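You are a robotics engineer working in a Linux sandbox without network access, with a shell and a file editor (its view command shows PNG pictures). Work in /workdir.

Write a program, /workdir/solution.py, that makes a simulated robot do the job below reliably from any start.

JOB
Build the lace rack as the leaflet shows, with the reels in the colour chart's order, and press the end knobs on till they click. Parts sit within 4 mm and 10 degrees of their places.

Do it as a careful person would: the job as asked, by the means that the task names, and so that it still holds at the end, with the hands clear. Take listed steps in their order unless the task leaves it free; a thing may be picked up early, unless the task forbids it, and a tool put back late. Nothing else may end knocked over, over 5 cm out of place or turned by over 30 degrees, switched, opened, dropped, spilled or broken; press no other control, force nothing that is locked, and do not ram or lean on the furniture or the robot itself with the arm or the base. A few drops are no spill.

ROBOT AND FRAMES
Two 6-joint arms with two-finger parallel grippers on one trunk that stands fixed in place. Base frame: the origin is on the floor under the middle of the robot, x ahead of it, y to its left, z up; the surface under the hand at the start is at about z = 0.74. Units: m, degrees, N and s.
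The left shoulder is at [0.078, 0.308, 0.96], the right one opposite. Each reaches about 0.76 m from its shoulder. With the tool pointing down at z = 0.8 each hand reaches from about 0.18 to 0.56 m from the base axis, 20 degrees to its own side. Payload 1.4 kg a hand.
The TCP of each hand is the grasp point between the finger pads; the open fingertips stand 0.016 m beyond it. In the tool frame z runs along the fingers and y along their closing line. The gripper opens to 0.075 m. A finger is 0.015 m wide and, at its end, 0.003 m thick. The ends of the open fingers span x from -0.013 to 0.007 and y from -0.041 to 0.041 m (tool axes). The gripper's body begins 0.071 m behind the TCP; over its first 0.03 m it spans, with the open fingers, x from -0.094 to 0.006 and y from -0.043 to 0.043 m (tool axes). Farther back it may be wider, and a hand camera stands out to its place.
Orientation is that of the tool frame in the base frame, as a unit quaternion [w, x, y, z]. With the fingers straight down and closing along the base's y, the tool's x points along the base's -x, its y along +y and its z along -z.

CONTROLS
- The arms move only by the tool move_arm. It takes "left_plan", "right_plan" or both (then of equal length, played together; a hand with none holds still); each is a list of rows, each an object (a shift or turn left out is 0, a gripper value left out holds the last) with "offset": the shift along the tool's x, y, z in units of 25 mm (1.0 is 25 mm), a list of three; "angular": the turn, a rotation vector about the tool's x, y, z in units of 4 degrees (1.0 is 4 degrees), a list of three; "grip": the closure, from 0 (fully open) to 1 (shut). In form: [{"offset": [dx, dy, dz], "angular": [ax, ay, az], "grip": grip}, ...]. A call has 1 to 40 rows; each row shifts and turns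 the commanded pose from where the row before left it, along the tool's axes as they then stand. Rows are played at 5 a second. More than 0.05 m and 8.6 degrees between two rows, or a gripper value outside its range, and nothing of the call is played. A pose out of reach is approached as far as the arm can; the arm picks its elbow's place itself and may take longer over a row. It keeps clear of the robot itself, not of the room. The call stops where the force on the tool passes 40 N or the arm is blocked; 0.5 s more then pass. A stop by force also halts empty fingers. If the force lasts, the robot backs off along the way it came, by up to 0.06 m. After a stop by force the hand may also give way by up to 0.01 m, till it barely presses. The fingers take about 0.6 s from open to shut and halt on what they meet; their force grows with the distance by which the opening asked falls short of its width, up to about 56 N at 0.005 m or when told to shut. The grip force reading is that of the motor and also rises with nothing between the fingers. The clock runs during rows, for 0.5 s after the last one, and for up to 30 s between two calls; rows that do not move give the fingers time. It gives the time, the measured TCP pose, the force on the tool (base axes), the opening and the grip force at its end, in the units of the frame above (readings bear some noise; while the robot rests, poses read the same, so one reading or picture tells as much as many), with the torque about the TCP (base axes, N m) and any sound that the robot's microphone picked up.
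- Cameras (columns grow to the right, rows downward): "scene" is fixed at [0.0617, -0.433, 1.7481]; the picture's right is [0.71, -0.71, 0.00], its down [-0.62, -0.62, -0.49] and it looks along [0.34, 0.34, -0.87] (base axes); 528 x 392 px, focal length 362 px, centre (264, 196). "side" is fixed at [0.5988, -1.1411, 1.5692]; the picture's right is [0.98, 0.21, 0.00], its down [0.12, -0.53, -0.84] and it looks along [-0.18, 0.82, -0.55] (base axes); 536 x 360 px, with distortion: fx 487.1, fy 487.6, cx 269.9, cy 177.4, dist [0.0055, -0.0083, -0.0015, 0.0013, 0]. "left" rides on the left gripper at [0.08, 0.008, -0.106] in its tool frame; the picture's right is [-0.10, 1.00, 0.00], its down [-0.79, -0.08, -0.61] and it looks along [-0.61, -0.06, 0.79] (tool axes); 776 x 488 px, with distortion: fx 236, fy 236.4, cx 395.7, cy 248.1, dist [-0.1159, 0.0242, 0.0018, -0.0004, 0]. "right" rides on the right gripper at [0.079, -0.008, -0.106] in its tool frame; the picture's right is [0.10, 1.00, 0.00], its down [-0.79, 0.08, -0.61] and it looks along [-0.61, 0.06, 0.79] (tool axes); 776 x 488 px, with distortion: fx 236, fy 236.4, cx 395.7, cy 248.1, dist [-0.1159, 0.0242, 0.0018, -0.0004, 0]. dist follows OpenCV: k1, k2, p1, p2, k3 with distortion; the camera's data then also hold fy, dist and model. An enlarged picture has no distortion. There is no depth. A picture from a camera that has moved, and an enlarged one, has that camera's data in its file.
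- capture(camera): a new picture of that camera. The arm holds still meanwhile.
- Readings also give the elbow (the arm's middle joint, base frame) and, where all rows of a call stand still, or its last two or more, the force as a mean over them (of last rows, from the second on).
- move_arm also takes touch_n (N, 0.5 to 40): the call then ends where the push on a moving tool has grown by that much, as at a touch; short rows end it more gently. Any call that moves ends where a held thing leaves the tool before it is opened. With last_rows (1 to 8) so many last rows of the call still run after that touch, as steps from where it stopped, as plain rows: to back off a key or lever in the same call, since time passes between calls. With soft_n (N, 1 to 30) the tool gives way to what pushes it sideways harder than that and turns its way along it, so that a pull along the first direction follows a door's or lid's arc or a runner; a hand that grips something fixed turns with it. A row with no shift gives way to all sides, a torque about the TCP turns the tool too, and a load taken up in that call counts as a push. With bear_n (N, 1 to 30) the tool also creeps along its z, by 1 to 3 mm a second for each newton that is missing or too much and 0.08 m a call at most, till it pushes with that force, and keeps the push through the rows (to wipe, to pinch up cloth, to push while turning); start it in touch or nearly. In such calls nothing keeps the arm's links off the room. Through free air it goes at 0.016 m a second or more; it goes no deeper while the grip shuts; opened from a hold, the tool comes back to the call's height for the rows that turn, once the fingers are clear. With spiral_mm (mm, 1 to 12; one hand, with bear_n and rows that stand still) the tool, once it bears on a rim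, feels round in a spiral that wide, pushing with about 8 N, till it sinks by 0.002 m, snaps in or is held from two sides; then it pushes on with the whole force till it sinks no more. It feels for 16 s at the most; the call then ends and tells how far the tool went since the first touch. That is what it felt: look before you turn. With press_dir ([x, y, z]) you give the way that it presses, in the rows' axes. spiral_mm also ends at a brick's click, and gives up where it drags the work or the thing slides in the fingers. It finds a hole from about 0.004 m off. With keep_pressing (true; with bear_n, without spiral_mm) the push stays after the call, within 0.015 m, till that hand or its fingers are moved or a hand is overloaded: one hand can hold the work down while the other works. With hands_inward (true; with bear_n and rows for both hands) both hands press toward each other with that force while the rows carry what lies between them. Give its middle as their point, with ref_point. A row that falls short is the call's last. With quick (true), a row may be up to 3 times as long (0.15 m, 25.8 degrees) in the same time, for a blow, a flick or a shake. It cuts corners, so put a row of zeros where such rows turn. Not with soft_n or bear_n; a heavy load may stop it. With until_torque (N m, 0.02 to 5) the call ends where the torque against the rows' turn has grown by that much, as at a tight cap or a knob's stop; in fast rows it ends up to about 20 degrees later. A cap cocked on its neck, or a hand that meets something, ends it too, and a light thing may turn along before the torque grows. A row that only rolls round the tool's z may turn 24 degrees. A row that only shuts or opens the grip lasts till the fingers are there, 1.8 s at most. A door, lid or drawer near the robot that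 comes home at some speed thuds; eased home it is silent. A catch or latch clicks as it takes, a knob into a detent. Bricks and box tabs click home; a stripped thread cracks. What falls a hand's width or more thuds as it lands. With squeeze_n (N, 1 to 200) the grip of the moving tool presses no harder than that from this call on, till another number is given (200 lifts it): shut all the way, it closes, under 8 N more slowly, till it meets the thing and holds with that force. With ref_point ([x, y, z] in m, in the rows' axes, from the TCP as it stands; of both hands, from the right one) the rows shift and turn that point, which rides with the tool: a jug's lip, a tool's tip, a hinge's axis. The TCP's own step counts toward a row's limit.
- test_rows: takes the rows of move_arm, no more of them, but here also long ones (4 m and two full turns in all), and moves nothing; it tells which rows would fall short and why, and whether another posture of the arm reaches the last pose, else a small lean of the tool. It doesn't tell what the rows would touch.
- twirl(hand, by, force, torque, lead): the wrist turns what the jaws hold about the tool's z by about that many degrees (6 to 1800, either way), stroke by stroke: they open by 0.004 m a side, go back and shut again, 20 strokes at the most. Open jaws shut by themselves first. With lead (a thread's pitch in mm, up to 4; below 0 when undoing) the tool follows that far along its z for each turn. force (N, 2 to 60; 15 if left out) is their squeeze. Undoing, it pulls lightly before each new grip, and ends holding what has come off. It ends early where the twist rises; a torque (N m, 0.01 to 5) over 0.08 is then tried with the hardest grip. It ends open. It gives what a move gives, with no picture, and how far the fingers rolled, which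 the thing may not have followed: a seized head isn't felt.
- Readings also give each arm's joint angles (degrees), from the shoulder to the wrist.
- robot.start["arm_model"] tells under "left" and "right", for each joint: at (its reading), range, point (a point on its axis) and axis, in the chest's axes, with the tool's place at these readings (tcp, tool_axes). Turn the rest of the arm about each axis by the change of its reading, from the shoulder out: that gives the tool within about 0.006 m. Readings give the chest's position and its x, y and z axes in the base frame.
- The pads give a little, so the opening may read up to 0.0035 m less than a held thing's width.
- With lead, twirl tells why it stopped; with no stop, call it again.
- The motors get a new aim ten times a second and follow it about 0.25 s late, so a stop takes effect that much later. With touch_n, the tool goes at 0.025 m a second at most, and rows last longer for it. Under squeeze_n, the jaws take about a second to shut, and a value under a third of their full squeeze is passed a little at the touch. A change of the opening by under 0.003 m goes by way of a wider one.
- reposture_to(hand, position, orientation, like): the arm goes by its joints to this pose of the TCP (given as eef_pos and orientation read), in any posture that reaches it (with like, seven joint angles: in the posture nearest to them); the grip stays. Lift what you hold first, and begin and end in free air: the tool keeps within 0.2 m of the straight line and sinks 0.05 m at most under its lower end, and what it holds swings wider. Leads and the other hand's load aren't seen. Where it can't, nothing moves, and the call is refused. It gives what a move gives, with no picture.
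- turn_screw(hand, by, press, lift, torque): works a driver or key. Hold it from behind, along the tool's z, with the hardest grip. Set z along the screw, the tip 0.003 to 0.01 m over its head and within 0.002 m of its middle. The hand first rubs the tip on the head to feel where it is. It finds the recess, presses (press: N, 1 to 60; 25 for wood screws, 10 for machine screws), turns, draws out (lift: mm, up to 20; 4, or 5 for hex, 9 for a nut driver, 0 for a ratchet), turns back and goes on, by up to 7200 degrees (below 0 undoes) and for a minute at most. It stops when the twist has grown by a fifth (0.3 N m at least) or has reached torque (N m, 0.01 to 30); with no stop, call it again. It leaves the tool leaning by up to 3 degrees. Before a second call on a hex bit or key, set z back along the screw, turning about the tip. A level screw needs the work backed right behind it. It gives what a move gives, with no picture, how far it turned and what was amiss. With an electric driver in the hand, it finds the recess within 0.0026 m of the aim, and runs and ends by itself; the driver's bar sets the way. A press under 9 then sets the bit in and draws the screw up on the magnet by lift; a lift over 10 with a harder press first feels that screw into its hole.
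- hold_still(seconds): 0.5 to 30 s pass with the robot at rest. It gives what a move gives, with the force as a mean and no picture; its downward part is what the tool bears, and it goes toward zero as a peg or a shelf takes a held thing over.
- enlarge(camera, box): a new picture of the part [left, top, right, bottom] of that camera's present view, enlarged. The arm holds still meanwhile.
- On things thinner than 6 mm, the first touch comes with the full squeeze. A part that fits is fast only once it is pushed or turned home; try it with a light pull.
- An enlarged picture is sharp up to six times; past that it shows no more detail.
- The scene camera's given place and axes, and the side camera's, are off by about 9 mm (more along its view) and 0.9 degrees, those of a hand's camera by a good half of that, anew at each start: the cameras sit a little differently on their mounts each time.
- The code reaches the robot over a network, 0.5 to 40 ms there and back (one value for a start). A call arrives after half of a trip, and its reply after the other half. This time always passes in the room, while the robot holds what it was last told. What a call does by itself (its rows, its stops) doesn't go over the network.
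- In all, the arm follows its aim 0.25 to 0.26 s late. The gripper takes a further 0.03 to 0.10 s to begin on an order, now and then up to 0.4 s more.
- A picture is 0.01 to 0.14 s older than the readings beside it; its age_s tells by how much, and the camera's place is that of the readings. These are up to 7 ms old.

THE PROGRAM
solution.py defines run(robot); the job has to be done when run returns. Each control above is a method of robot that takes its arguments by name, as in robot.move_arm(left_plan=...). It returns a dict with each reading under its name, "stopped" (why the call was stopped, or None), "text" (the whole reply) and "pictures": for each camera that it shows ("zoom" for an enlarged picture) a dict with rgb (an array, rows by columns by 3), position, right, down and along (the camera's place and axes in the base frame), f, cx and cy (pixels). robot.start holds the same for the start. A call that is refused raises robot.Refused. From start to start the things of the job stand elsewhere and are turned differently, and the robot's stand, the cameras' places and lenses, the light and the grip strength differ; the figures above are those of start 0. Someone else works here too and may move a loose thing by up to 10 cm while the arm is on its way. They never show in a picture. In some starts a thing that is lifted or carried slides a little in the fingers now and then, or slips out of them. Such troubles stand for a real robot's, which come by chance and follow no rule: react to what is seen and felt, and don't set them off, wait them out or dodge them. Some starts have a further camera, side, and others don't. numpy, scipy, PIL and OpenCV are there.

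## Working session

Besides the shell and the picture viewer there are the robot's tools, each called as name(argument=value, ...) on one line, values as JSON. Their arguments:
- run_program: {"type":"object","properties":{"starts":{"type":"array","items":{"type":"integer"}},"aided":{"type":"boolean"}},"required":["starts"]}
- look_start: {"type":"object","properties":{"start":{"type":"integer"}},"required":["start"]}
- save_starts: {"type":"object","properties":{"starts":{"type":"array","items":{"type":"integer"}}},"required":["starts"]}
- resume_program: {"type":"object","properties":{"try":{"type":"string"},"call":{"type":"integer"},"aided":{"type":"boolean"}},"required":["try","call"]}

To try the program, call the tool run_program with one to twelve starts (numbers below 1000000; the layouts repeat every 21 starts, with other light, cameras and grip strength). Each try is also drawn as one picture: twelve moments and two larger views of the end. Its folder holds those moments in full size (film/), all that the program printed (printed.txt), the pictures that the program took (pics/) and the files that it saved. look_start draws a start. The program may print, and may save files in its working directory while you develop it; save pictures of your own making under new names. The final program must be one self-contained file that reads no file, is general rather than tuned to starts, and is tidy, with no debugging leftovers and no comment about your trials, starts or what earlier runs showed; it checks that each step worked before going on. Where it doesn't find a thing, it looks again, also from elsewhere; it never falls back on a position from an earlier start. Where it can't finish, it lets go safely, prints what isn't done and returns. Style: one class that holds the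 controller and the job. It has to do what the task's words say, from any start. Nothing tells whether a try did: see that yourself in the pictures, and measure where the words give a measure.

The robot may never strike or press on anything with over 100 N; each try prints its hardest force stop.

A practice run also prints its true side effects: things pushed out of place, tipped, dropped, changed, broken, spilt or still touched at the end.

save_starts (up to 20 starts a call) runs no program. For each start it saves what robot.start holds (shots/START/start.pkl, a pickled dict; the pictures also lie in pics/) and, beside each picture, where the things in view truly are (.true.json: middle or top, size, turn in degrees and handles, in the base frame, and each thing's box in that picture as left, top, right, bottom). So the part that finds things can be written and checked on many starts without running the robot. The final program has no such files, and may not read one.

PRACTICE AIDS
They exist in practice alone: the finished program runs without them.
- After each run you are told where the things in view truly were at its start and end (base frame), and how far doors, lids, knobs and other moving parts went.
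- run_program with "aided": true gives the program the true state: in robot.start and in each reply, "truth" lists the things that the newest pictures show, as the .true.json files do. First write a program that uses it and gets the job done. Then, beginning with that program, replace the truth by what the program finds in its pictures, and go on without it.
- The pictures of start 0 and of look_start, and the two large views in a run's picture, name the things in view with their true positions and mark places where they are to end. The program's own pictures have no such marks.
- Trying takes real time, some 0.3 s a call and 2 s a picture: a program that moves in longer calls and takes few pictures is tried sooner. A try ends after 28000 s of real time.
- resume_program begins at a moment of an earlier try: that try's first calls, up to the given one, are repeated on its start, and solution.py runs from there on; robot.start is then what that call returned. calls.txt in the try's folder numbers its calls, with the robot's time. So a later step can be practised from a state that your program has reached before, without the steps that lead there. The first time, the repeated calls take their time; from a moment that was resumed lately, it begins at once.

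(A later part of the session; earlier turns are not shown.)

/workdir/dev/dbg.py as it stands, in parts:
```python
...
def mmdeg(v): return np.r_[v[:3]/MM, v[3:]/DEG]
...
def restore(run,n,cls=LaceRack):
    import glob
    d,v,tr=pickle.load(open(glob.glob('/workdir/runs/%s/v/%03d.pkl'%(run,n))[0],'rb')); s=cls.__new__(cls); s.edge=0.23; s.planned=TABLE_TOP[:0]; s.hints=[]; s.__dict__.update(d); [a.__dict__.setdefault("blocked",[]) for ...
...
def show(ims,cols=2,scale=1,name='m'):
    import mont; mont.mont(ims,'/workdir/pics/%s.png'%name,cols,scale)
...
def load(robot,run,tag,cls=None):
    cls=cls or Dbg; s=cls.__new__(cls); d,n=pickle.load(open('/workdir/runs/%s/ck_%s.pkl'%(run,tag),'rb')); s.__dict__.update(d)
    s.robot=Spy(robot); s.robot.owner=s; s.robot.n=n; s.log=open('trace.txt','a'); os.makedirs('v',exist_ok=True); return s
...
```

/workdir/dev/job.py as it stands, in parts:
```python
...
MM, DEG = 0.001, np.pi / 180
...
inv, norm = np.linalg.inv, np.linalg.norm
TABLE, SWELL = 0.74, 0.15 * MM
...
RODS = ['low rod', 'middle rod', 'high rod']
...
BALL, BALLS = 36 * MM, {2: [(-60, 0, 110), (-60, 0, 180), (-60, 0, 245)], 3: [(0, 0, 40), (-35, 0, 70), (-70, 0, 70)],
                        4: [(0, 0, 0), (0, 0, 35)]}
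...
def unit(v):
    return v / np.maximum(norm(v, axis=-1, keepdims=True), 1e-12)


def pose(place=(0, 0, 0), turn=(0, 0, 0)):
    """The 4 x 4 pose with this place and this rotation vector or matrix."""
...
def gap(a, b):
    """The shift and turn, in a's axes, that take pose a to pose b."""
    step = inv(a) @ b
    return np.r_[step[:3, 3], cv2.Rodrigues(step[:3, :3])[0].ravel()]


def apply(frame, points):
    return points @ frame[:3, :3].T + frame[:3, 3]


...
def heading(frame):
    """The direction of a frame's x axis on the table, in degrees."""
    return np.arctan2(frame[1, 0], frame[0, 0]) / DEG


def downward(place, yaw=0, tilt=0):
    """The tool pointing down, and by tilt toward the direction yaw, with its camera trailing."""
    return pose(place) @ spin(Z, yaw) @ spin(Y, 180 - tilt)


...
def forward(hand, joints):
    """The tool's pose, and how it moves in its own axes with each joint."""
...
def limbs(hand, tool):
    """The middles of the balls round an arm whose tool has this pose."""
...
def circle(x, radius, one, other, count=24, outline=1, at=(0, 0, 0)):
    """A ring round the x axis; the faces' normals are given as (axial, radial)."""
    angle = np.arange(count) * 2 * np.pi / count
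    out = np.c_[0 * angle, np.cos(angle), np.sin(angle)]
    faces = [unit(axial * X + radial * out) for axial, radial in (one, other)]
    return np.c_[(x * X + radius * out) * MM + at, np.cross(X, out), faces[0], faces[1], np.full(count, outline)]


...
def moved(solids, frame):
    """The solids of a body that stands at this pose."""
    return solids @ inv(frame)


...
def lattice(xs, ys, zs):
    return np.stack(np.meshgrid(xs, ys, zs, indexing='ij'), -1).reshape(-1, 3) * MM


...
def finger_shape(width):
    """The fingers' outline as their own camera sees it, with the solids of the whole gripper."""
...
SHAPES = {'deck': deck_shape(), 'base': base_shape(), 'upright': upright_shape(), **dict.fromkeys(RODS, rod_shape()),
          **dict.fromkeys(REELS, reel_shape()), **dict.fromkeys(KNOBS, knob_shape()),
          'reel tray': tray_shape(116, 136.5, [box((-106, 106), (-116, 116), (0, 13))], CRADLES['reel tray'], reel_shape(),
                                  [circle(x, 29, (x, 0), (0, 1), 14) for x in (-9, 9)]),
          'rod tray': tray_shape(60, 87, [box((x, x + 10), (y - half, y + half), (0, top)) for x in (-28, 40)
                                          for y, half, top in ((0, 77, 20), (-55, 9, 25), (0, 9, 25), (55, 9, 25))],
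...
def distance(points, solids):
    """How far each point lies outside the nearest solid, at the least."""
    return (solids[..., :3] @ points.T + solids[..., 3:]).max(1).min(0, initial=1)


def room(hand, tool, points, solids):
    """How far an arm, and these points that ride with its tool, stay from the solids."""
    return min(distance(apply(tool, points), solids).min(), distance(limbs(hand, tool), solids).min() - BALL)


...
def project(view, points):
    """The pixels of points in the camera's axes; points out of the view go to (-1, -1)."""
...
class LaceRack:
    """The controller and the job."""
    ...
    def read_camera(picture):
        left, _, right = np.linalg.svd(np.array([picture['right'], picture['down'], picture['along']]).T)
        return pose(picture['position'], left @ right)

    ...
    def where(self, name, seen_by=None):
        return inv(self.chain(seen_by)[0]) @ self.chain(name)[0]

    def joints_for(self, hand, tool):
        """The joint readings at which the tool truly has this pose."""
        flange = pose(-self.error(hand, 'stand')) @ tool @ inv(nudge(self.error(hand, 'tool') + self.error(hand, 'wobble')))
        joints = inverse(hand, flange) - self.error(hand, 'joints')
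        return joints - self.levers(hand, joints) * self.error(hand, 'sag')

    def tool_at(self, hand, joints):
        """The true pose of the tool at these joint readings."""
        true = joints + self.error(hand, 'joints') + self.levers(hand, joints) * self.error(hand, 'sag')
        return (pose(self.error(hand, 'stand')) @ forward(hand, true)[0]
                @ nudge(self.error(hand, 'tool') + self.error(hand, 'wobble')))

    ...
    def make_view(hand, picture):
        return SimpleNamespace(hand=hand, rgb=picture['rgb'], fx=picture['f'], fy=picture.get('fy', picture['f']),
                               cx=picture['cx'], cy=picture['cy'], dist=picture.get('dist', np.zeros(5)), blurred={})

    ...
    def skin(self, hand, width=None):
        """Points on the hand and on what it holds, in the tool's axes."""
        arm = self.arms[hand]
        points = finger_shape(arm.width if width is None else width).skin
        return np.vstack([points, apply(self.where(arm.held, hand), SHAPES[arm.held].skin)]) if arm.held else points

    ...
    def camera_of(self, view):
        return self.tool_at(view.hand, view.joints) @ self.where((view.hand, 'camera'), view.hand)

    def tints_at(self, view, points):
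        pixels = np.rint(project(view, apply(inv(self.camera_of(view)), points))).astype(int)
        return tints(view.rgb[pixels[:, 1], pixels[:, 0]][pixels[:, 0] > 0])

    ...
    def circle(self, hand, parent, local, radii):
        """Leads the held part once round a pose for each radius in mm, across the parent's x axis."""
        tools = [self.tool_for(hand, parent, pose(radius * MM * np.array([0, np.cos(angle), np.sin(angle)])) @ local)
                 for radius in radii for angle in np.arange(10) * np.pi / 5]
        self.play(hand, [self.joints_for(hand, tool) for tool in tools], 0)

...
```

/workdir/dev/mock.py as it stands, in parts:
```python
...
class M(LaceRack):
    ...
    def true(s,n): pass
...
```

```bash
cd /workdir/runs; for s in 169 187 174 180; do echo == $s; grep -E "lean|rocked" 024_start$s/trace.txt | cut -c1-120; done
```

```text
== 169
  930 656 lean 2.5922
  936 659   rocked 2.5922 [-0.3  0.6  2.4] [1.8, -2.3, 4.9]
  937 660   rocked 2.5922 [-0.6  0.3  1.1] [-0.6, -0.1, 8.8]
  939 661   rocked -3 [-7.3  1.2  0.8] [-0.9, -4.1, 6.5]
  940 662   rocked -0.8000 [-4.9  0.2  0.9] [-4.7, 3.0, 6.1]
  942 663   rocked -0.8000 [-0.2  2.1  3. ] [-1.9, 1.5, 0.6]
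  945 666 lean 1.6535
  951 669   rocked 1.6535 [0.2 1.  1.5] [1.4, -0.5, 2.5]
  952 670   rocked 1.6535 [0.1 0.7 0.4] [1.7, -1.3, 9.4]
  953 671   rocked -3 [-10.    1.    0.8] [0.3, -3.1, 5.6]
  955 672   rocked -0.8000 [-7.6  0.5  0.4] [-3.8, 3.1, 6.7]
  957 673   rocked -0.8000 [-2.5  1.   2.3] [-6.6, 3.0, -0.5]
  960 676 lean 1.9743
  966 679   rocked 1.9743 [0.2 0.5 2.1] [-0.2, 0.0, 2.4]
  967 680   rocked 1.9743 [-0.4 -0.2  0.9] [2.2, -0.7, 9.1]
  969 681   rocked -3 [-16.8   2.2   0.6] [2.7, -5.1, 8.1]
  971 682   rocked -0.8000 [-18.1 -19.4 -23.7] [-0.1, 2.3, 1.4]
  974 683   rocked -0.8000 [-12.   -7.7  -6.6] [-4.3, 3.3, -3.1]
  978 686 lean 2.4891
== 187
  992 684 lean 2.3763
  998 687   rocked 2.3763 [-0.8  0.9  3.3] [2.1, -1.8, 4.1]
  999 688   rocked 2.3763 [-0.2  0.   1.8] [2.3, -0.5, 10.8]
 1002 689   rocked -3 [-5.6  1.   0.8] [3.2, -5.1, 8.0]
 1003 690   rocked -0.8000 [-1.4  0.4  1.2] [-6.0, 2.7, 5.2]
 1004 691   rocked -0.8000 [-0.1  1.2  2.7] [-3.4, 0.9, -1.7]
 1009 694 lean 1.5504
 1015 697   rocked 1.5504 [ 1.  -0.6  2.5] [1.3, 0.2, 4.1]
 1016 698   rocked 1.5504 [ 0.9 -1.1  1.1] [-1.0, 1.7, 9.0]
 1018 699   rocked -3 [-10.5  -0.1   0.4] [-0.7, -4.4, 7.6]
 1020 700   rocked -0.8000 [-6.  -0.7  0.7] [-6.5, 5.0, 5.2]
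 1021 701   rocked -0.8000 [-0.5  1.   2.8] [4.7, -1.7, 2.1]
 1025 704 lean 1.2152
 1032 707   rocked 1.2152 [1.5 0.7 2.3] [2.2, -0.9, 3.8]
 1032 708   rocked 1.2152 [1.4 0.2 1. ] [4.9, -2.5, 10.7]
 1034 709   rocked -3 [-12.9   1.7   0.7] [0.2, -4.6, 8.7]
 1036 710   rocked -0.8000 [-9.1  0.8  0.8] [-2.5, 3.7, 8.0]
 1038 711   rocked -0.8000 [-0.8  2.5  2.9] [-7.3, 3.8, -1.7]
 1042 714 lean 2.2433
== 174
  931 645 lean 2.4554
  937 648   rocked 2.4554 [1.5 1.6 2. ] [-1.2, 1.8, 2.1]
  938 649   rocked 2.4554 [1.  1.3 1.5] [3.6, -0.9, 10.6]
  940 650   rocked -3 [-2.1  2.1  1.3] [2.1, -4.8, 7.4]
  941 651   rocked -0.8000 [0.8 1.  1.2] [-4.9, 3.3, 5.5]
  942 652   rocked -0.8000 [0.4 1.8 2.1] [1.7, -1.0, 2.2]
  946 655 lean 0.9055
== 180
 1007 710 lean 2.7223
 1013 713   rocked 2.7223 [-1.5  2.3  4.3] [5.3, -3.7, 1.9]
 1014 714   rocked 2.7223 [0.6 0.3 1.3] [3.2, -1.5, 10.7]
 1016 715   rocked -3 [-8.4  1.9  1.3] [4.0, -5.7, 7.0]
 1018 716   rocked -0.8000 [-3.   0.3  0.5] [-4.9, 3.9, 6.2]
 1019 717   rocked -0.8000 [0.8 1.8 4. ] [1.4, 0.3, 1.1]
 1023 720 lean 0.6639
```

```bash
cd /workdir/dev; grep -n "^ 33[4-9]\|^ 340\|^  33[4-9]\|^  340" ../runs/024_start179/trace.txt | cut -c1-200; sed -n 219,226p ../runs/024_start179/calls.txt | cut -c1-300; cat > /tmp/v.py <<'E'
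from dbg import *
ims=[]
for n in(70,71):
    s,v,_=restore('024_start179',n); ims.append(v.rgb); rod='high rod'
    tilt=35; corner = 6 * np.cos(tilt * DEG) + 16 * np.sin(tilt * DEG)
    hold = downward(np.array([-51.5 - corner, 0, 4]) * MM, 180, -tilt)
    print(n,s.arms['left'].joints/DEG, mmdeg(gap(s.where(rod),s.where('left'))), s.where('left',rod)[:3,3]/MM, s.where('left')[:3,3]/MM)
    for b in s.arms['left'].blocked: print('blocked',(inv(s.where(rod))@b)[:3,3]/MM, s.joints_for('left',b)/DEG, hold[:3,3]/MM)
    print(s.arms['left'].lead/DEG)
show(ims,2,1)
E
PYTHONPATH=.:$PYTHONPATH python3 /tmp/v.py
```

```text
483:  334 216 by joints 38 0 [0. 0. 0.] [38.5 -0.3  0.7]
484:  337 220    pic 70 left z1.7 upright n 83 sup 0.74 sur 0.8 fat -0.18 [-0.6 -0.1  0.8 -0.  -0.3  0.1]
485:  337 220    pic 70 left z1.7 high rod n 66 sup 0.85 sur 1.0 fat -0.07 [ 1.4  0.6  0.6 -0.   1.  -0.7]
486:  340 223 TROUBLE something holds the left hand back
219 337.4 s move_arm
220 337.4 s enlarge
221 338.8 s move_arm
222 339.5 s move_arm
223 340.2 s move_arm
224 344.5 s move_arm
225 346.0 s move_arm
226 350.2 s move_arm
70 [ -2.2  49.5  69.1  59.2  41.5 -69.6] [ -75.3   -3.3   14.1 -153.4    8.6  -48.4] [-75.3  -3.3  14.1] [520.9 144.6 898.2]
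[[-0.  -0.9 -0.9 -0.2 -0.6 -0. ]
 [ 0.5  1.   0.5  0.7  0.5  0.5]]
71 [ -1.   39.6  92.4  25.3  47.3 -70.8] [ -77.2   -1.6   14.3 -134.3   15.4  -42.5] [-77.2  -1.6  14.3] [524.2 144.9 899.7]
blocked [-65.6   1.4   9.9] [ -3.8  49.3  69.6  56.7  40.8 -70.6] [-65.6   0.    4. ]
[[-0.1 -0.6 -0.7  0.1 -0.5 -0.1]
 [ 0.5  0.7  0.3  0.6  0.6  0.5]]
```

View /workdir/pics/m.png

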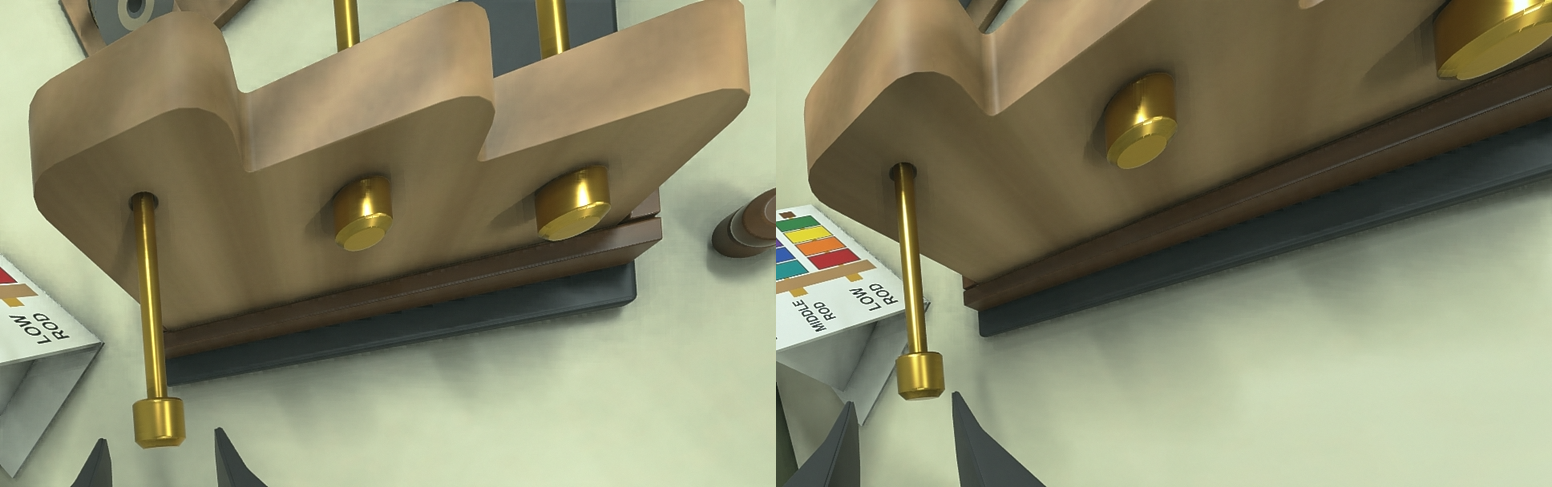

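```bash
cd /workdir/runs; grep -h " head " 024_*/trace.txt 023_*/trace.txt | sed 's/.*head \[//; s/\]//' | awk '{d=sqrt($1*$1+$2*$2+$3*$3); if(d>2) print d,$0}' | sort -rn | head -20; grep -c " head " 024_*/trace.txt | head -3; grep -H "at grasp" 024_*/trace.txt 023_*/trace.txt | sed 's/\[/ [ /; s/\]//' | awk '{for(i=1;i<=NF;i++) if($i=="[") k=i; d=sqrt($(k+1)^2+$(k+2)^2+$(k+3)^2); if(d>2.5) print d,$0}' | sort -rn | head
```

```text
3.47275  1.5  3.   0.9 -0.6  0.3 -0.6
3.40735 -1.4  2.6  1.7 -0.5  0.1 -0.3
2.37065  2.1  1.1  0.  -0.2  0.1  0.4
024_start168/trace.txt:9
024_start169/trace.txt:9
024_start170/trace.txt:0
2.75136 024_start181/trace.txt:  144  67 at grasp third knob  [  1.7 -1.2 -1.8  0.4  0.4  0.1
2.52389 023_start145/trace.txt:  803 581 at grasp second knob  [  2.2 -1.2  0.3  0.   0.1 -0.1
```

```bash
cd /workdir; python3 - <<'E'
import json,glob
for st in range(20):
    th={}
    for f in glob.glob(f'shots/{st}/**/*.true.json',recursive=True):
        d=json.load(open(f)); d=d if isinstance(d,list) else d.get('things',d)
        for t in d: th[t['name']]=t
    print(st,[(k,t['centre'],t.get('size'),t.get('yaw')) for k,t in th.items() if not any(w in k for w in('reel','rod','base','upright'))])
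E
ls runs/024_start179 runs/024_start179/film; ls shots/11/pics
```

```text
0 []
1 []
2 []
3 []
4 []
5 []
6 []
7 []
8 []
9 []
10 []
11 []
12 []
13 []
14 []
15 []
16 []
17 []
18 []
19 []
runs/024_start179:
calls.txt
film
film.png
pics
printed.txt
solution.py
trace.txt
v

runs/024_start179/film:
00_0s.png
01_67s.png
02_92s.png
03_135s.png
04_181s.png
05_253s.png
06_315s.png
07_440s.png
08_547s.png
09_756s.png
10_884s.png
11_1042s.png
000_left.json
000_left.png
000_left.true.json
000_right.json
000_right.png
000_right.true.json
000_scene.json
000_scene.png
000_scene.true.json
000_side.json
000_side.png
000_side.true.json
```

View /workdir/runs/024_start179/film.png

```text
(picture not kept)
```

```bash
cd /workdir/dev; cat > /tmp/v.py <<'E'
from dbg import *
s,v,_=restore('024_start179',71); b=s.arms['left'].blocked[0]
P=np.vstack([apply(b,finger_shape(.04).skin)]); L=limbs('left',b); print(L/MM, P.max(0)/MM, P[np.argmax(P[:,0])]/MM)
st=pickle.load(open('/workdir/shots/11/start.pkl','rb')); ims=[]
for cam in('scene','side'):
    p=st['pictures'][cam]; view=LaceRack.make_view('left',p); T=LaceRack.read_camera(p); im=cv2.resize(p['rgb'],None,fx=2,fy=2,interpolation=cv2.INTER_CUBIC)
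    for q in project(view,apply(inv(T),P)): cv2.circle(im,(int(q[0]*2),int(q[1]*2)),1,(255,0,0),-1)
    for q in project(view,apply(inv(T),L)): cv2.circle(im,(int(q[0]*2),int(q[1]*2)),5,(255,0,255),1)
    for x in (500,600,700,800):
        for q in project(view,apply(inv(T),lattice([x],np.arange(-300,700,20),[740]))): cv2.circle(im,(int(q[0]*2),int(q[1]*2)),1,(0,0,255),-1)
    ims.append(im[:720,:1056])
show(ims,2,0.8)
E
PYTHONPATH=.:$PYTHONPATH python3 /tmp/v.py
```

```text
[[ 404.2  280.4 1132.9]
 [ 465.5  276.9 1099.3]
 [ 522.4  273.7 1068.1]
 [ 527.9  273.4 1028.5]
 [ 566.6  271.1 1003.6]
 [ 601.3  269.2 1008.4]
 [ 532.6  273.1  994.8]
 [ 534.9  249.9  968.7]] [ 603.   277.1 1045.3] [603.  222.9 911.1]
```

View /workdir/pics/m.png

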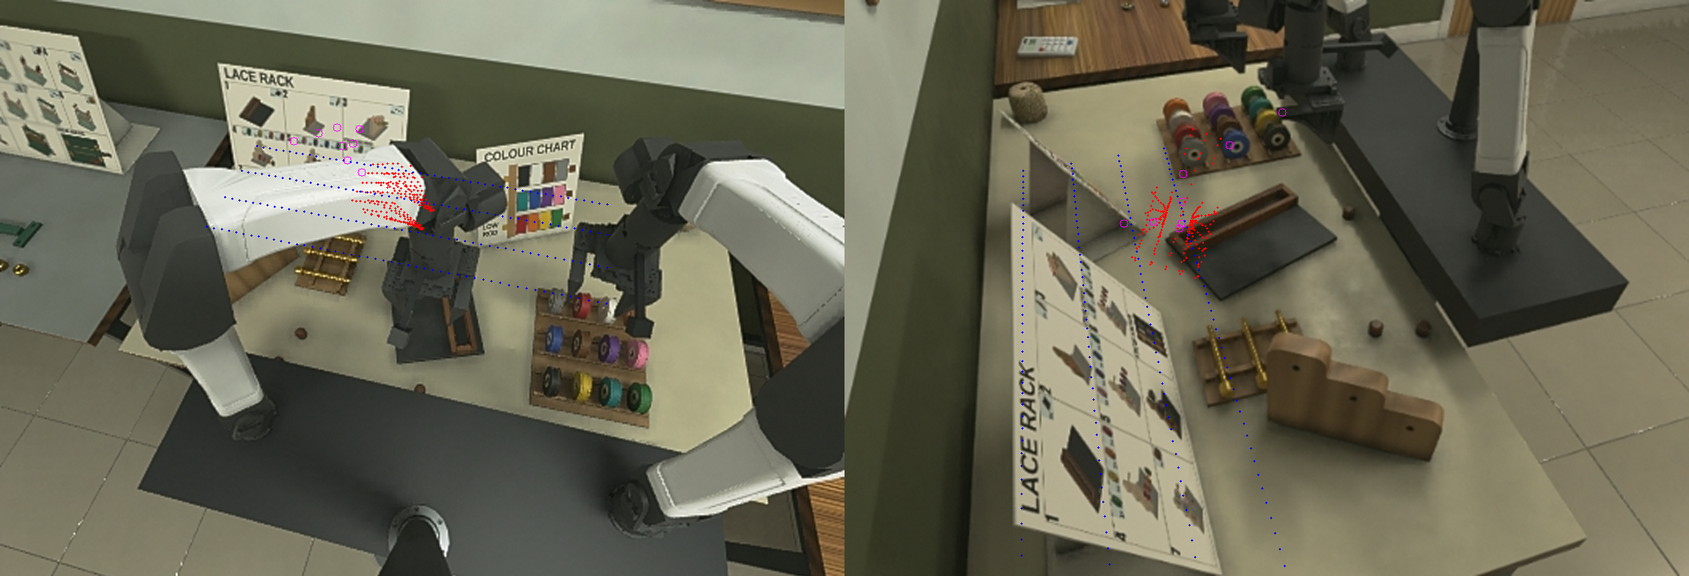

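```bash
cd /workdir/dev; cat > /tmp/v.py <<'E'
from dbg import *
ims=[]
for n in(1,3,5,7,9,11,13,15):
    s,v,_=restore('024_start179',n); ims.append(v.rgb); print(n,v.hand,v.fx)
show(ims,2,1)
E
PYTHONPATH=.:$PYTHONPATH python3 /tmp/v.py; cat f2.py
```

```text
1 left 236.0
3 left 236.0
5 left 236.0
7 left 236.0
9 right 236.0
11 right 236.0
13 right 236.0
15 right 236.0
from dbg import *
import sys
class O(Off):
    def grip(s,*a): pass
    def park(s,h): pass
    def travel(s,h,T): pass
    def search(s,n): print('SEARCH',n); raise Trouble(n)
    def picture(s,h,w=None):
        s.k+=1; k=s.k
        if s.old: k=[0,1,2,3,4,5,6,5,6,7,8,9,10,11,12,11,12][k]
        v=s.goto(s.run,k); v.joints,v.width=s.arms[h].joints,s.arms[h].width; return v
    def match(s,*a): return LaceRack.match(s,*a)
def fresh(run):
    st=int(run.split('start')[1]); d,_,_=restore(run,1); r=SimpleNamespace(start=pickle.load(open('/workdir/shots/%d/start.pkl'%(st%21%20),'rb'))); s=O.__new__(O); LaceRack.__init__(s,r); s.run=run; s.k=0; s.old=run<'021'
    for h in SIDE: s.arms[h].mount=d.arms[h].mount; s.arms[h].lens=d.arms[h].lens
    return s
if __name__=='__main__':
  runs=sorted(os.path.basename(r) for a in sys.argv[1].split(',') for r in glob.glob('/workdir/runs/'+(a if '_' in a else a+'_*')))
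  for run in runs:
    st=int(run.split('start')[1]); s=fresh(run); s.verbose=len(sys.argv)>2; T=truth_of(st); t0=time.time(); out=[]
    try: s.survey()
    except Trouble: pass
    for n in ['base','upright']+RODS+REELS:
        if n not in s.known: out.append('-'); continue
        W=s.where(n); t=min([T[k] for k in (RODS if n in RODS else [n])],key=lambda t:norm(t[:3,3]-W[:3,3])); per=180 if n in REELS else 360
        out.append('%.0f'%(norm(t[:3,3]-W[:3,3])/MM)+('/%.0f'%((heading(W)-heading(t)+per/2)%per-per/2) if n in('base','upright',RODS[1],'red') else ''))
    print(run,' '.join(out),[(s.where(k)[:2,3]*1000).astype(int).tolist() for k in KNOBS if k in s.known],'deck',((apply(s.where('deck'),np.array([.161,0,.858]))-[.161,0,.858])/MM),'base',(s.where('base')-T['base'])[0,3]/MM//1,'%.0fs'%(time.time()-t0),flush=True)
```

View /workdir/pics/m.png

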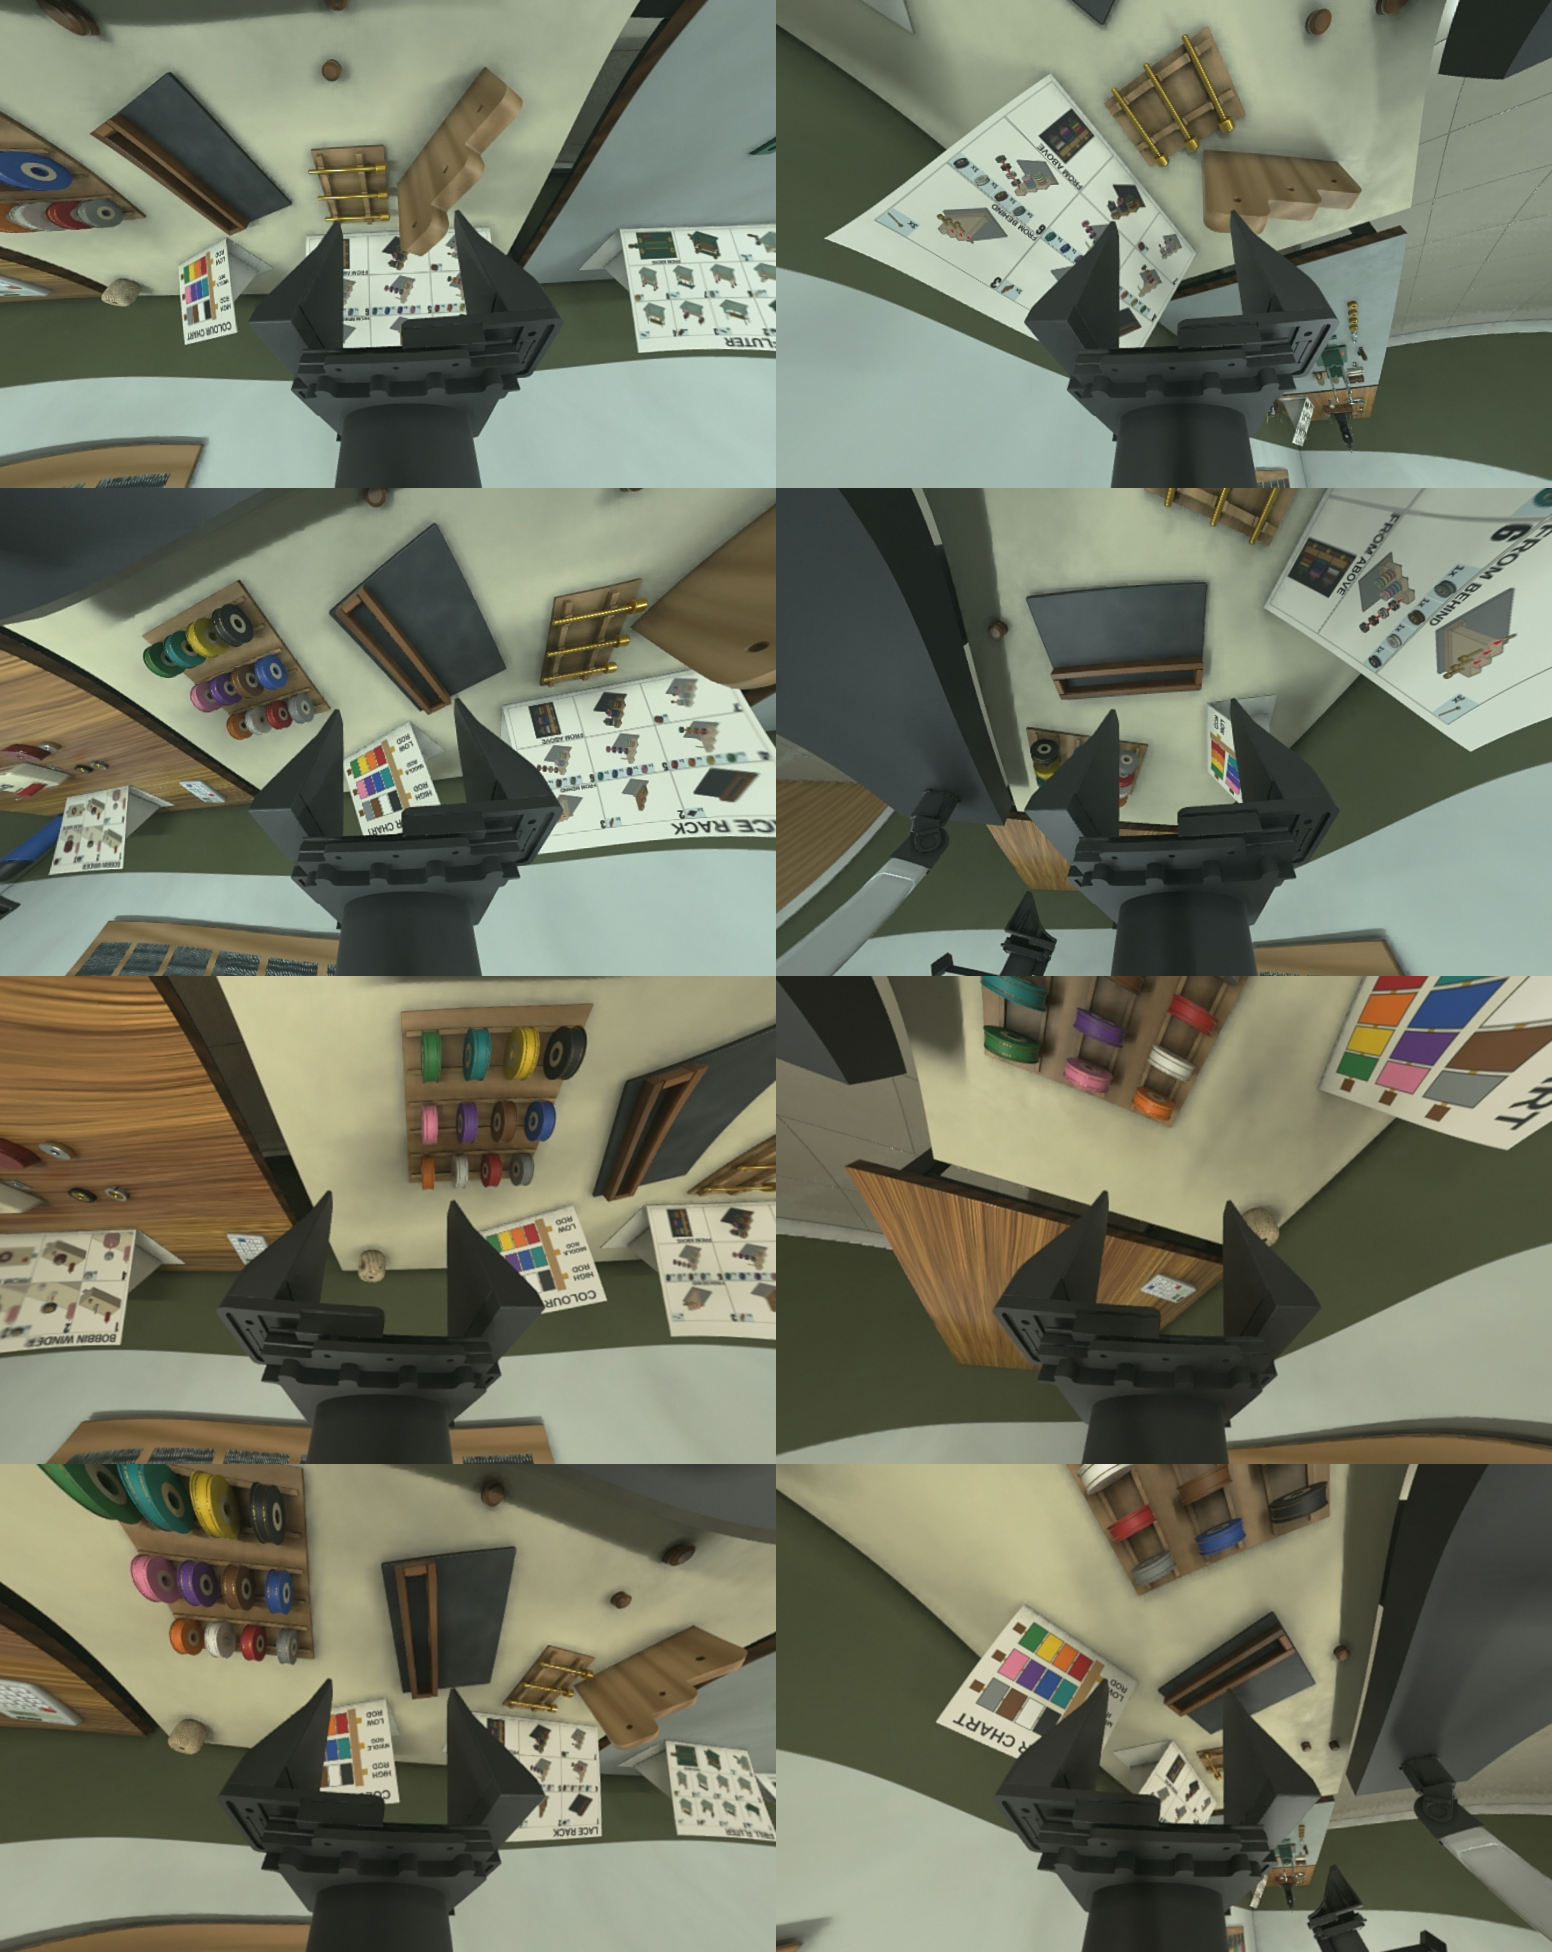

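```bash
cd /workdir/dev; cat > /tmp/v.py <<'E'
from dbg import *
run='024_start179'
S,_,_=restore(run,25)
V={}
for n in(1,3,5,7,9,11,13,15):
    s,v,_=restore(run,n); V[n]=v; v.camera=S.camera_of(v)
def ray(n,p):
    v=V[n]; K=np.array([[v.fx,0,v.cx],[0,v.fy,v.cy],[0,0,1]]); u=cv2.undistortPointsIter(np.array([[p]],float),K,np.array(v.dist),None,None,(3,100,1e-9))[0,0]
    return v.camera[:3,3],unit(v.camera[:3,:3]@np.r_[u,1])
def tri(*obs):
    A=0;b=0
    for n,p in obs:
        o,d=ray(n,p); M=np.eye(3)-np.outer(d,d); A=A+M; b=b+M@o
    x=np.linalg.solve(A,b); return x/MM,[round(norm(np.cross(x-ray(n,p)[0],ray(n,p)[1]))/MM,1) for n,p in obs]
def floor(n,p):
    o,d=ray(n,p); return (o+d*(TABLE-o[2])/d[2])/MM
print('leaf BR',tri((3,(276,75)),(7,(489,118)),(5,(502,217))),floor(3,(276,75)))
print('leaf TR',tri((3,(49,238)),(7,(696,263)),(5,(538,365))))
print('leaf BL',floor(3,(420,254)))
print('chart BR',tri((15,(249,141)),(11,(544,109)),(1,(180,265))),floor(15,(249,141)))
print('chart TR',tri((15,(160,258)),(11,(732,173)),(1,(186,344))))
print('chart BL',tri((15,(374,226)),(1,(226,237)),(5,(411,234))),floor(5,(411,234)))
print('chart TL',tri((1,(238,331)),(9,(607,324)),(5,(441,335))))
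# top-down mosaics
ims=[]; seen=set()
for r in sorted(glob.glob('/workdir/runs/02[234]_*'),reverse=True):
    run=os.path.basename(r); st=int(run.split('start')[1])%21
    if st in seen: continue
    seen.add(st); S,_,_=restore(run,20)
    xs,ys=np.arange(900,400,-2.5),np.arange(750,-350,-2.5); G=lattice(xs,ys,[740]); im=np.zeros((len(G),3),np.uint8); best=np.full(len(G),9.)
    for n in(3,7,11,15,5,13,1):
        s,v,_=restore(run,n)
        if v.fx>240: continue
        C=S.camera_of(v); px=np.rint(project(v,apply(inv(C),G))).astype(int); d=norm(G-C[:3,3],axis=1)
        ok=(px[:,0]>0)&~((px[:,1]>210)&(np.abs(px[:,0]-410)<np.interp(px[:,1],(210,330),(80,175))))&(d<best)
        im[ok]=v.rgb[px[ok,1],px[ok,0]]; best[ok]=d[ok]
    im=im.reshape(len(xs),len(ys),3).copy()
    for x in(500,600,700,800): im[int((900-x)/2.5),::6]=(0,0,255)
    im[::6,300]=(255,0,0); cv2.putText(im,str(st),(2,20),0,0.7,(255,0,255),2); ims.append((st,im))
show([i for _,i in sorted(ims,key=lambda e:e[0])],4,1)
E
PYTHONPATH=.:$PYTHONPATH python3 /tmp/v.py
```

```text
leaf BR (array([593.6, 202.9, 737.1]), [np.float64(2.7), np.float64(1.2), np.float64(2.5)]) [589.2 204.5 740. ]
leaf TR (array([ 721.1,  208.8, 1009. ]), [np.float64(2.0), np.float64(2.4), np.float64(0.5)])
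leaf BL [584.9 629.1 740. ]
chart BR (array([ 686.2, -218.1,  734.3]), [np.float64(2.3), np.float64(5.5), np.float64(3.6)]) [ 684.3 -219.4  740. ]
chart TR (array([ 792.4, -173.8,  927.1]), [np.float64(3.3), np.float64(3.8), np.float64(0.6)])
chart BL (array([566. ,  12.4, 758.3]), [np.float64(4.2), np.float64(7.2), np.float64(9.6)]) [594.4  -0.1 740. ]
chart TL (array([686.5,  42.5, 934.4]), [np.float64(8.0), np.float64(4.3), np.float64(11.0)])
```

View /workdir/pics/m.png

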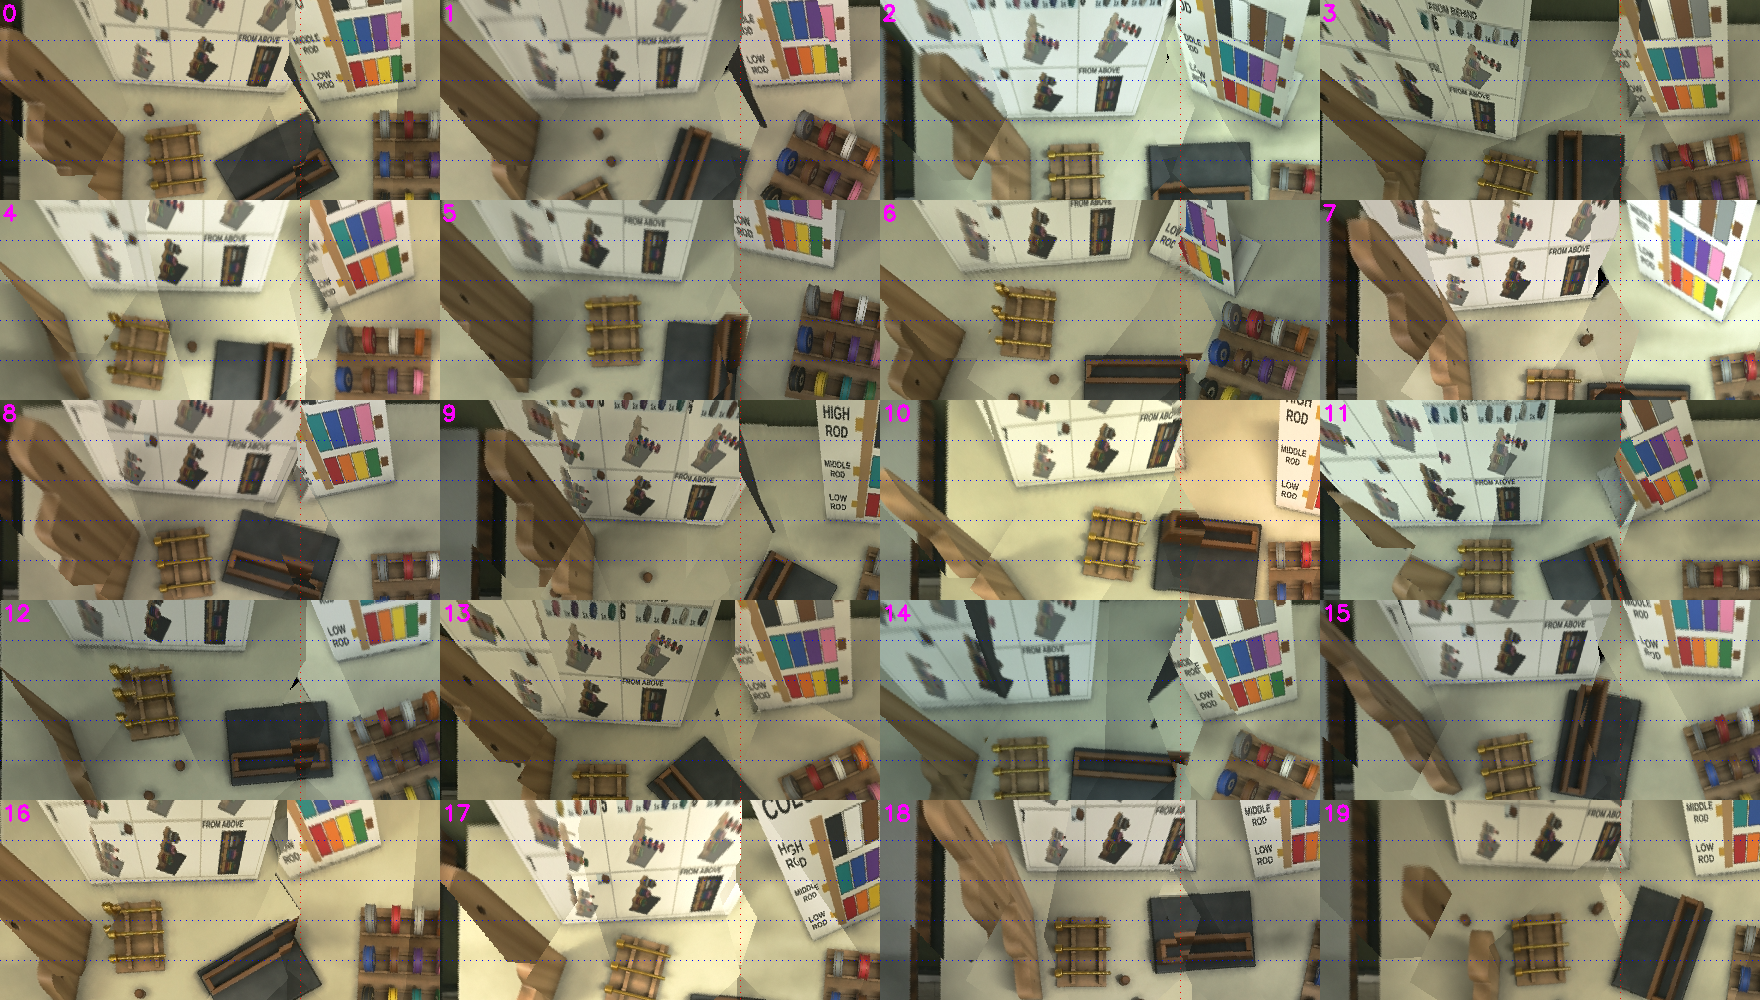

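```bash
cd /workdir/dev; grep -h "would meet\|out of reach" ../runs/02[2-4]_*/trace.txt | cut -c1-200 | head -20; cat > /tmp/v.py <<'E'
from dbg import *
j=np.array([-54.9,37.56,114.49,48.03,-1.71,7.88])*DEG; T=forward('left',j)[0]; P=apply(T,finger_shape(.042).skin); D=SHAPES['deck'].solids
d=distance(P,D); print(T[:3,3]/MM,T[:3,2],d.min()/MM,finger_shape(.042).skin[np.argmin(d)]/MM,P[np.argmin(d)]/MM,(distance(limbs('left',T),D).min()-BALL)/MM)
s,v,_=restore('024_start181',21); T2=s.tool_at('left',j); print(room('left',T2,finger_shape(.042).skin,moved(D,s.where('deck')))/MM, (T2-T)[:3,3]/MM, s.where('deck')[:3,3]/MM)
s,v,_=restore('024_start181',24); j=s.arms['left'].joints; print(j/DEG)
s,v,_=restore('024_start181',23); g=s.arms['left'].joints; T=s.where('left'); T=pose(-25*MM*Z-25*MM*X*np.clip((0.25-s.where('third knob')[0,3])/.04,0,1))@T; j=s.joints_for('left',T); T1=forward('left',j)[0]; print(j/DEG,room('left',T1,finger_shape(.042).skin,D)/MM,room('left',T,finger_shape(.042).skin,moved(D,s.where('deck')))/MM)
# brass at heads
def share(S,views,frame):
    out=[]
    for k in (-1,1):
        pts=apply(frame,lattice(k*np.arange(47,68,2),np.arange(-12,13,2),[0]))
        t=np.vstack([S.tints_at(v,pts)-S.arms[v.hand].table for v in views]); out.append(np.mean(t[:,1]<-0.38))
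    return out
for r in sorted(glob.glob('/workdir/runs/02[234]_*')):
    run=os.path.basename(r); n=17
    while 'low rod' not in restore(run,n)[0].known: n+=1
    S,_,_=restore(run,n); views=[restore(run,k)[1] for k in (1,3,5,7)]; views=[v for v in views if v.fx<240]
    a=np.mean([share(S,views,S.where(rod)) for rod in RODS],0)
    ln=[l for l in open(r+'/trace.txt') if 'pic' in l and ' rod n' in l and ' z1.0 ' not in l]
    k=int(ln[0].split()[3]); s,v,_=restore(run,k); name=' '.join(ln[0].split()[6:8]); b=share(s,[v],s.where(name))
    print(run,'%4.0f'%heading(S.where('low rod')),'survey %.2f %.2f'%tuple(a),'close %.2f %.2f'%tuple(b))
E
PYTHONPATH=.:$PYTHONPATH python3 /tmp/v.py
```

```text
  115  52   >> ["left hand out of reach, approached as far as the arm can: row 4 (row 4: the arm would meet the robot's body; short by 0.007 m and 1.0 degrees)", 'head pan, tilt: [6.6, 63.9]']
  116  54   >> ["left hand out of reach, approached as far as the arm can: row 1 (row 1: the arm would meet the robot's body; short by 0.017 m and 1.0 degrees)", 'head pan, tilt: [6.6, 63.9]']
[198.6 121.9 770.5] [-0.2  0.3 -0.9] 2.8811396155720423 [  6. -49. -66.] [163.9  84.9 835.5] 42.880981697915345
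10.521346280954191 [6.6 3.  1.2] [-2.  -1.1 -0.8]
[-29.2  31.7 114.4  49.4  12.1 -34.1]
[-33.   33.3 126.4  36.6  13.8 -37.9] 13.112433939105882 13.15928044283518
022_start126  -83 survey 0.64 0.20 close 0.68 0.18
022_start127  -64 survey 0.57 0.23 close 0.71 0.20
022_start128   93 survey 0.33 0.29 close 0.31 0.27
022_start130  -99 survey 0.64 0.27 close 0.57 0.24
022_start131   93 survey 0.30 0.39 close 0.07 0.41
022_start132  -96 survey 0.62 0.35 close 0.55 0.22
022_start133  -92 survey 0.62 0.17 close 0.69 0.21
022_start134  -83 survey 0.54 0.27 close 0.47 0.24
022_start135  -65 survey 0.61 0.19 close 0.45 0.19
022_start136  -99 survey 0.54 0.17 close 0.59 0.23
022_start137  -90 survey 0.62 0.23 close 0.73 0.24
022_start138  -82 survey 0.60 0.21 close 0.43 0.24
023_start139  -89 survey 0.62 0.22 close 0.68 0.19
023_start140  -87 survey 0.71 0.26 close 0.64 0.24
023_start141  -80 survey 0.64 0.20 close 0.66 0.29
023_start142  -86 survey 0.57 0.27 close 0.64 0.22
023_start143 -104 survey 0.61 0.20 close 0.67 0.16
023_start144  -90 survey 0.65 0.18 close 0.71 0.22
023_start145  -85 survey 0.55 0.12 close 0.65 0.20
023_start149  -88 survey 0.60 0.25 close 0.64 0.24
023_start155  -83 survey 0.71 0.20 close 0.73 0.21
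023_start156  -65 survey 0.61 0.17 close 0.00 0.29
023_start157 -100 survey 0.53 0.14 close 0.62 0.19
023_start158  -90 survey 0.64 0.28 close 0.70 0.19
024_start168  -83 survey 0.64 0.20 close 0.66 0.19
024_start169  -63 survey 0.57 0.26 close 0.65 0.18
024_start170   92 survey 0.25 0.26 close 0.25 0.26
024_start171 -104 survey 0.64 0.25 close 0.66 0.22
024_start174  -96 survey 0.65 0.32 close 0.67 0.17
024_start177  -65 survey 0.62 0.16 close 0.71 0.22
024_start179  -90 survey 0.62 0.24 close 0.66 0.20
024_start180  -82 survey 0.66 0.29 close 0.67 0.26
024_start181  -90 survey 0.62 0.27 close 0.62 0.20
024_start182  -87 survey 0.68 0.27 close 0.67 0.24
024_start185   76 survey 0.25 0.25 close 0.20 0.32
024_start187  -92 survey 0.42 0.05 close 0.57 0.19
```

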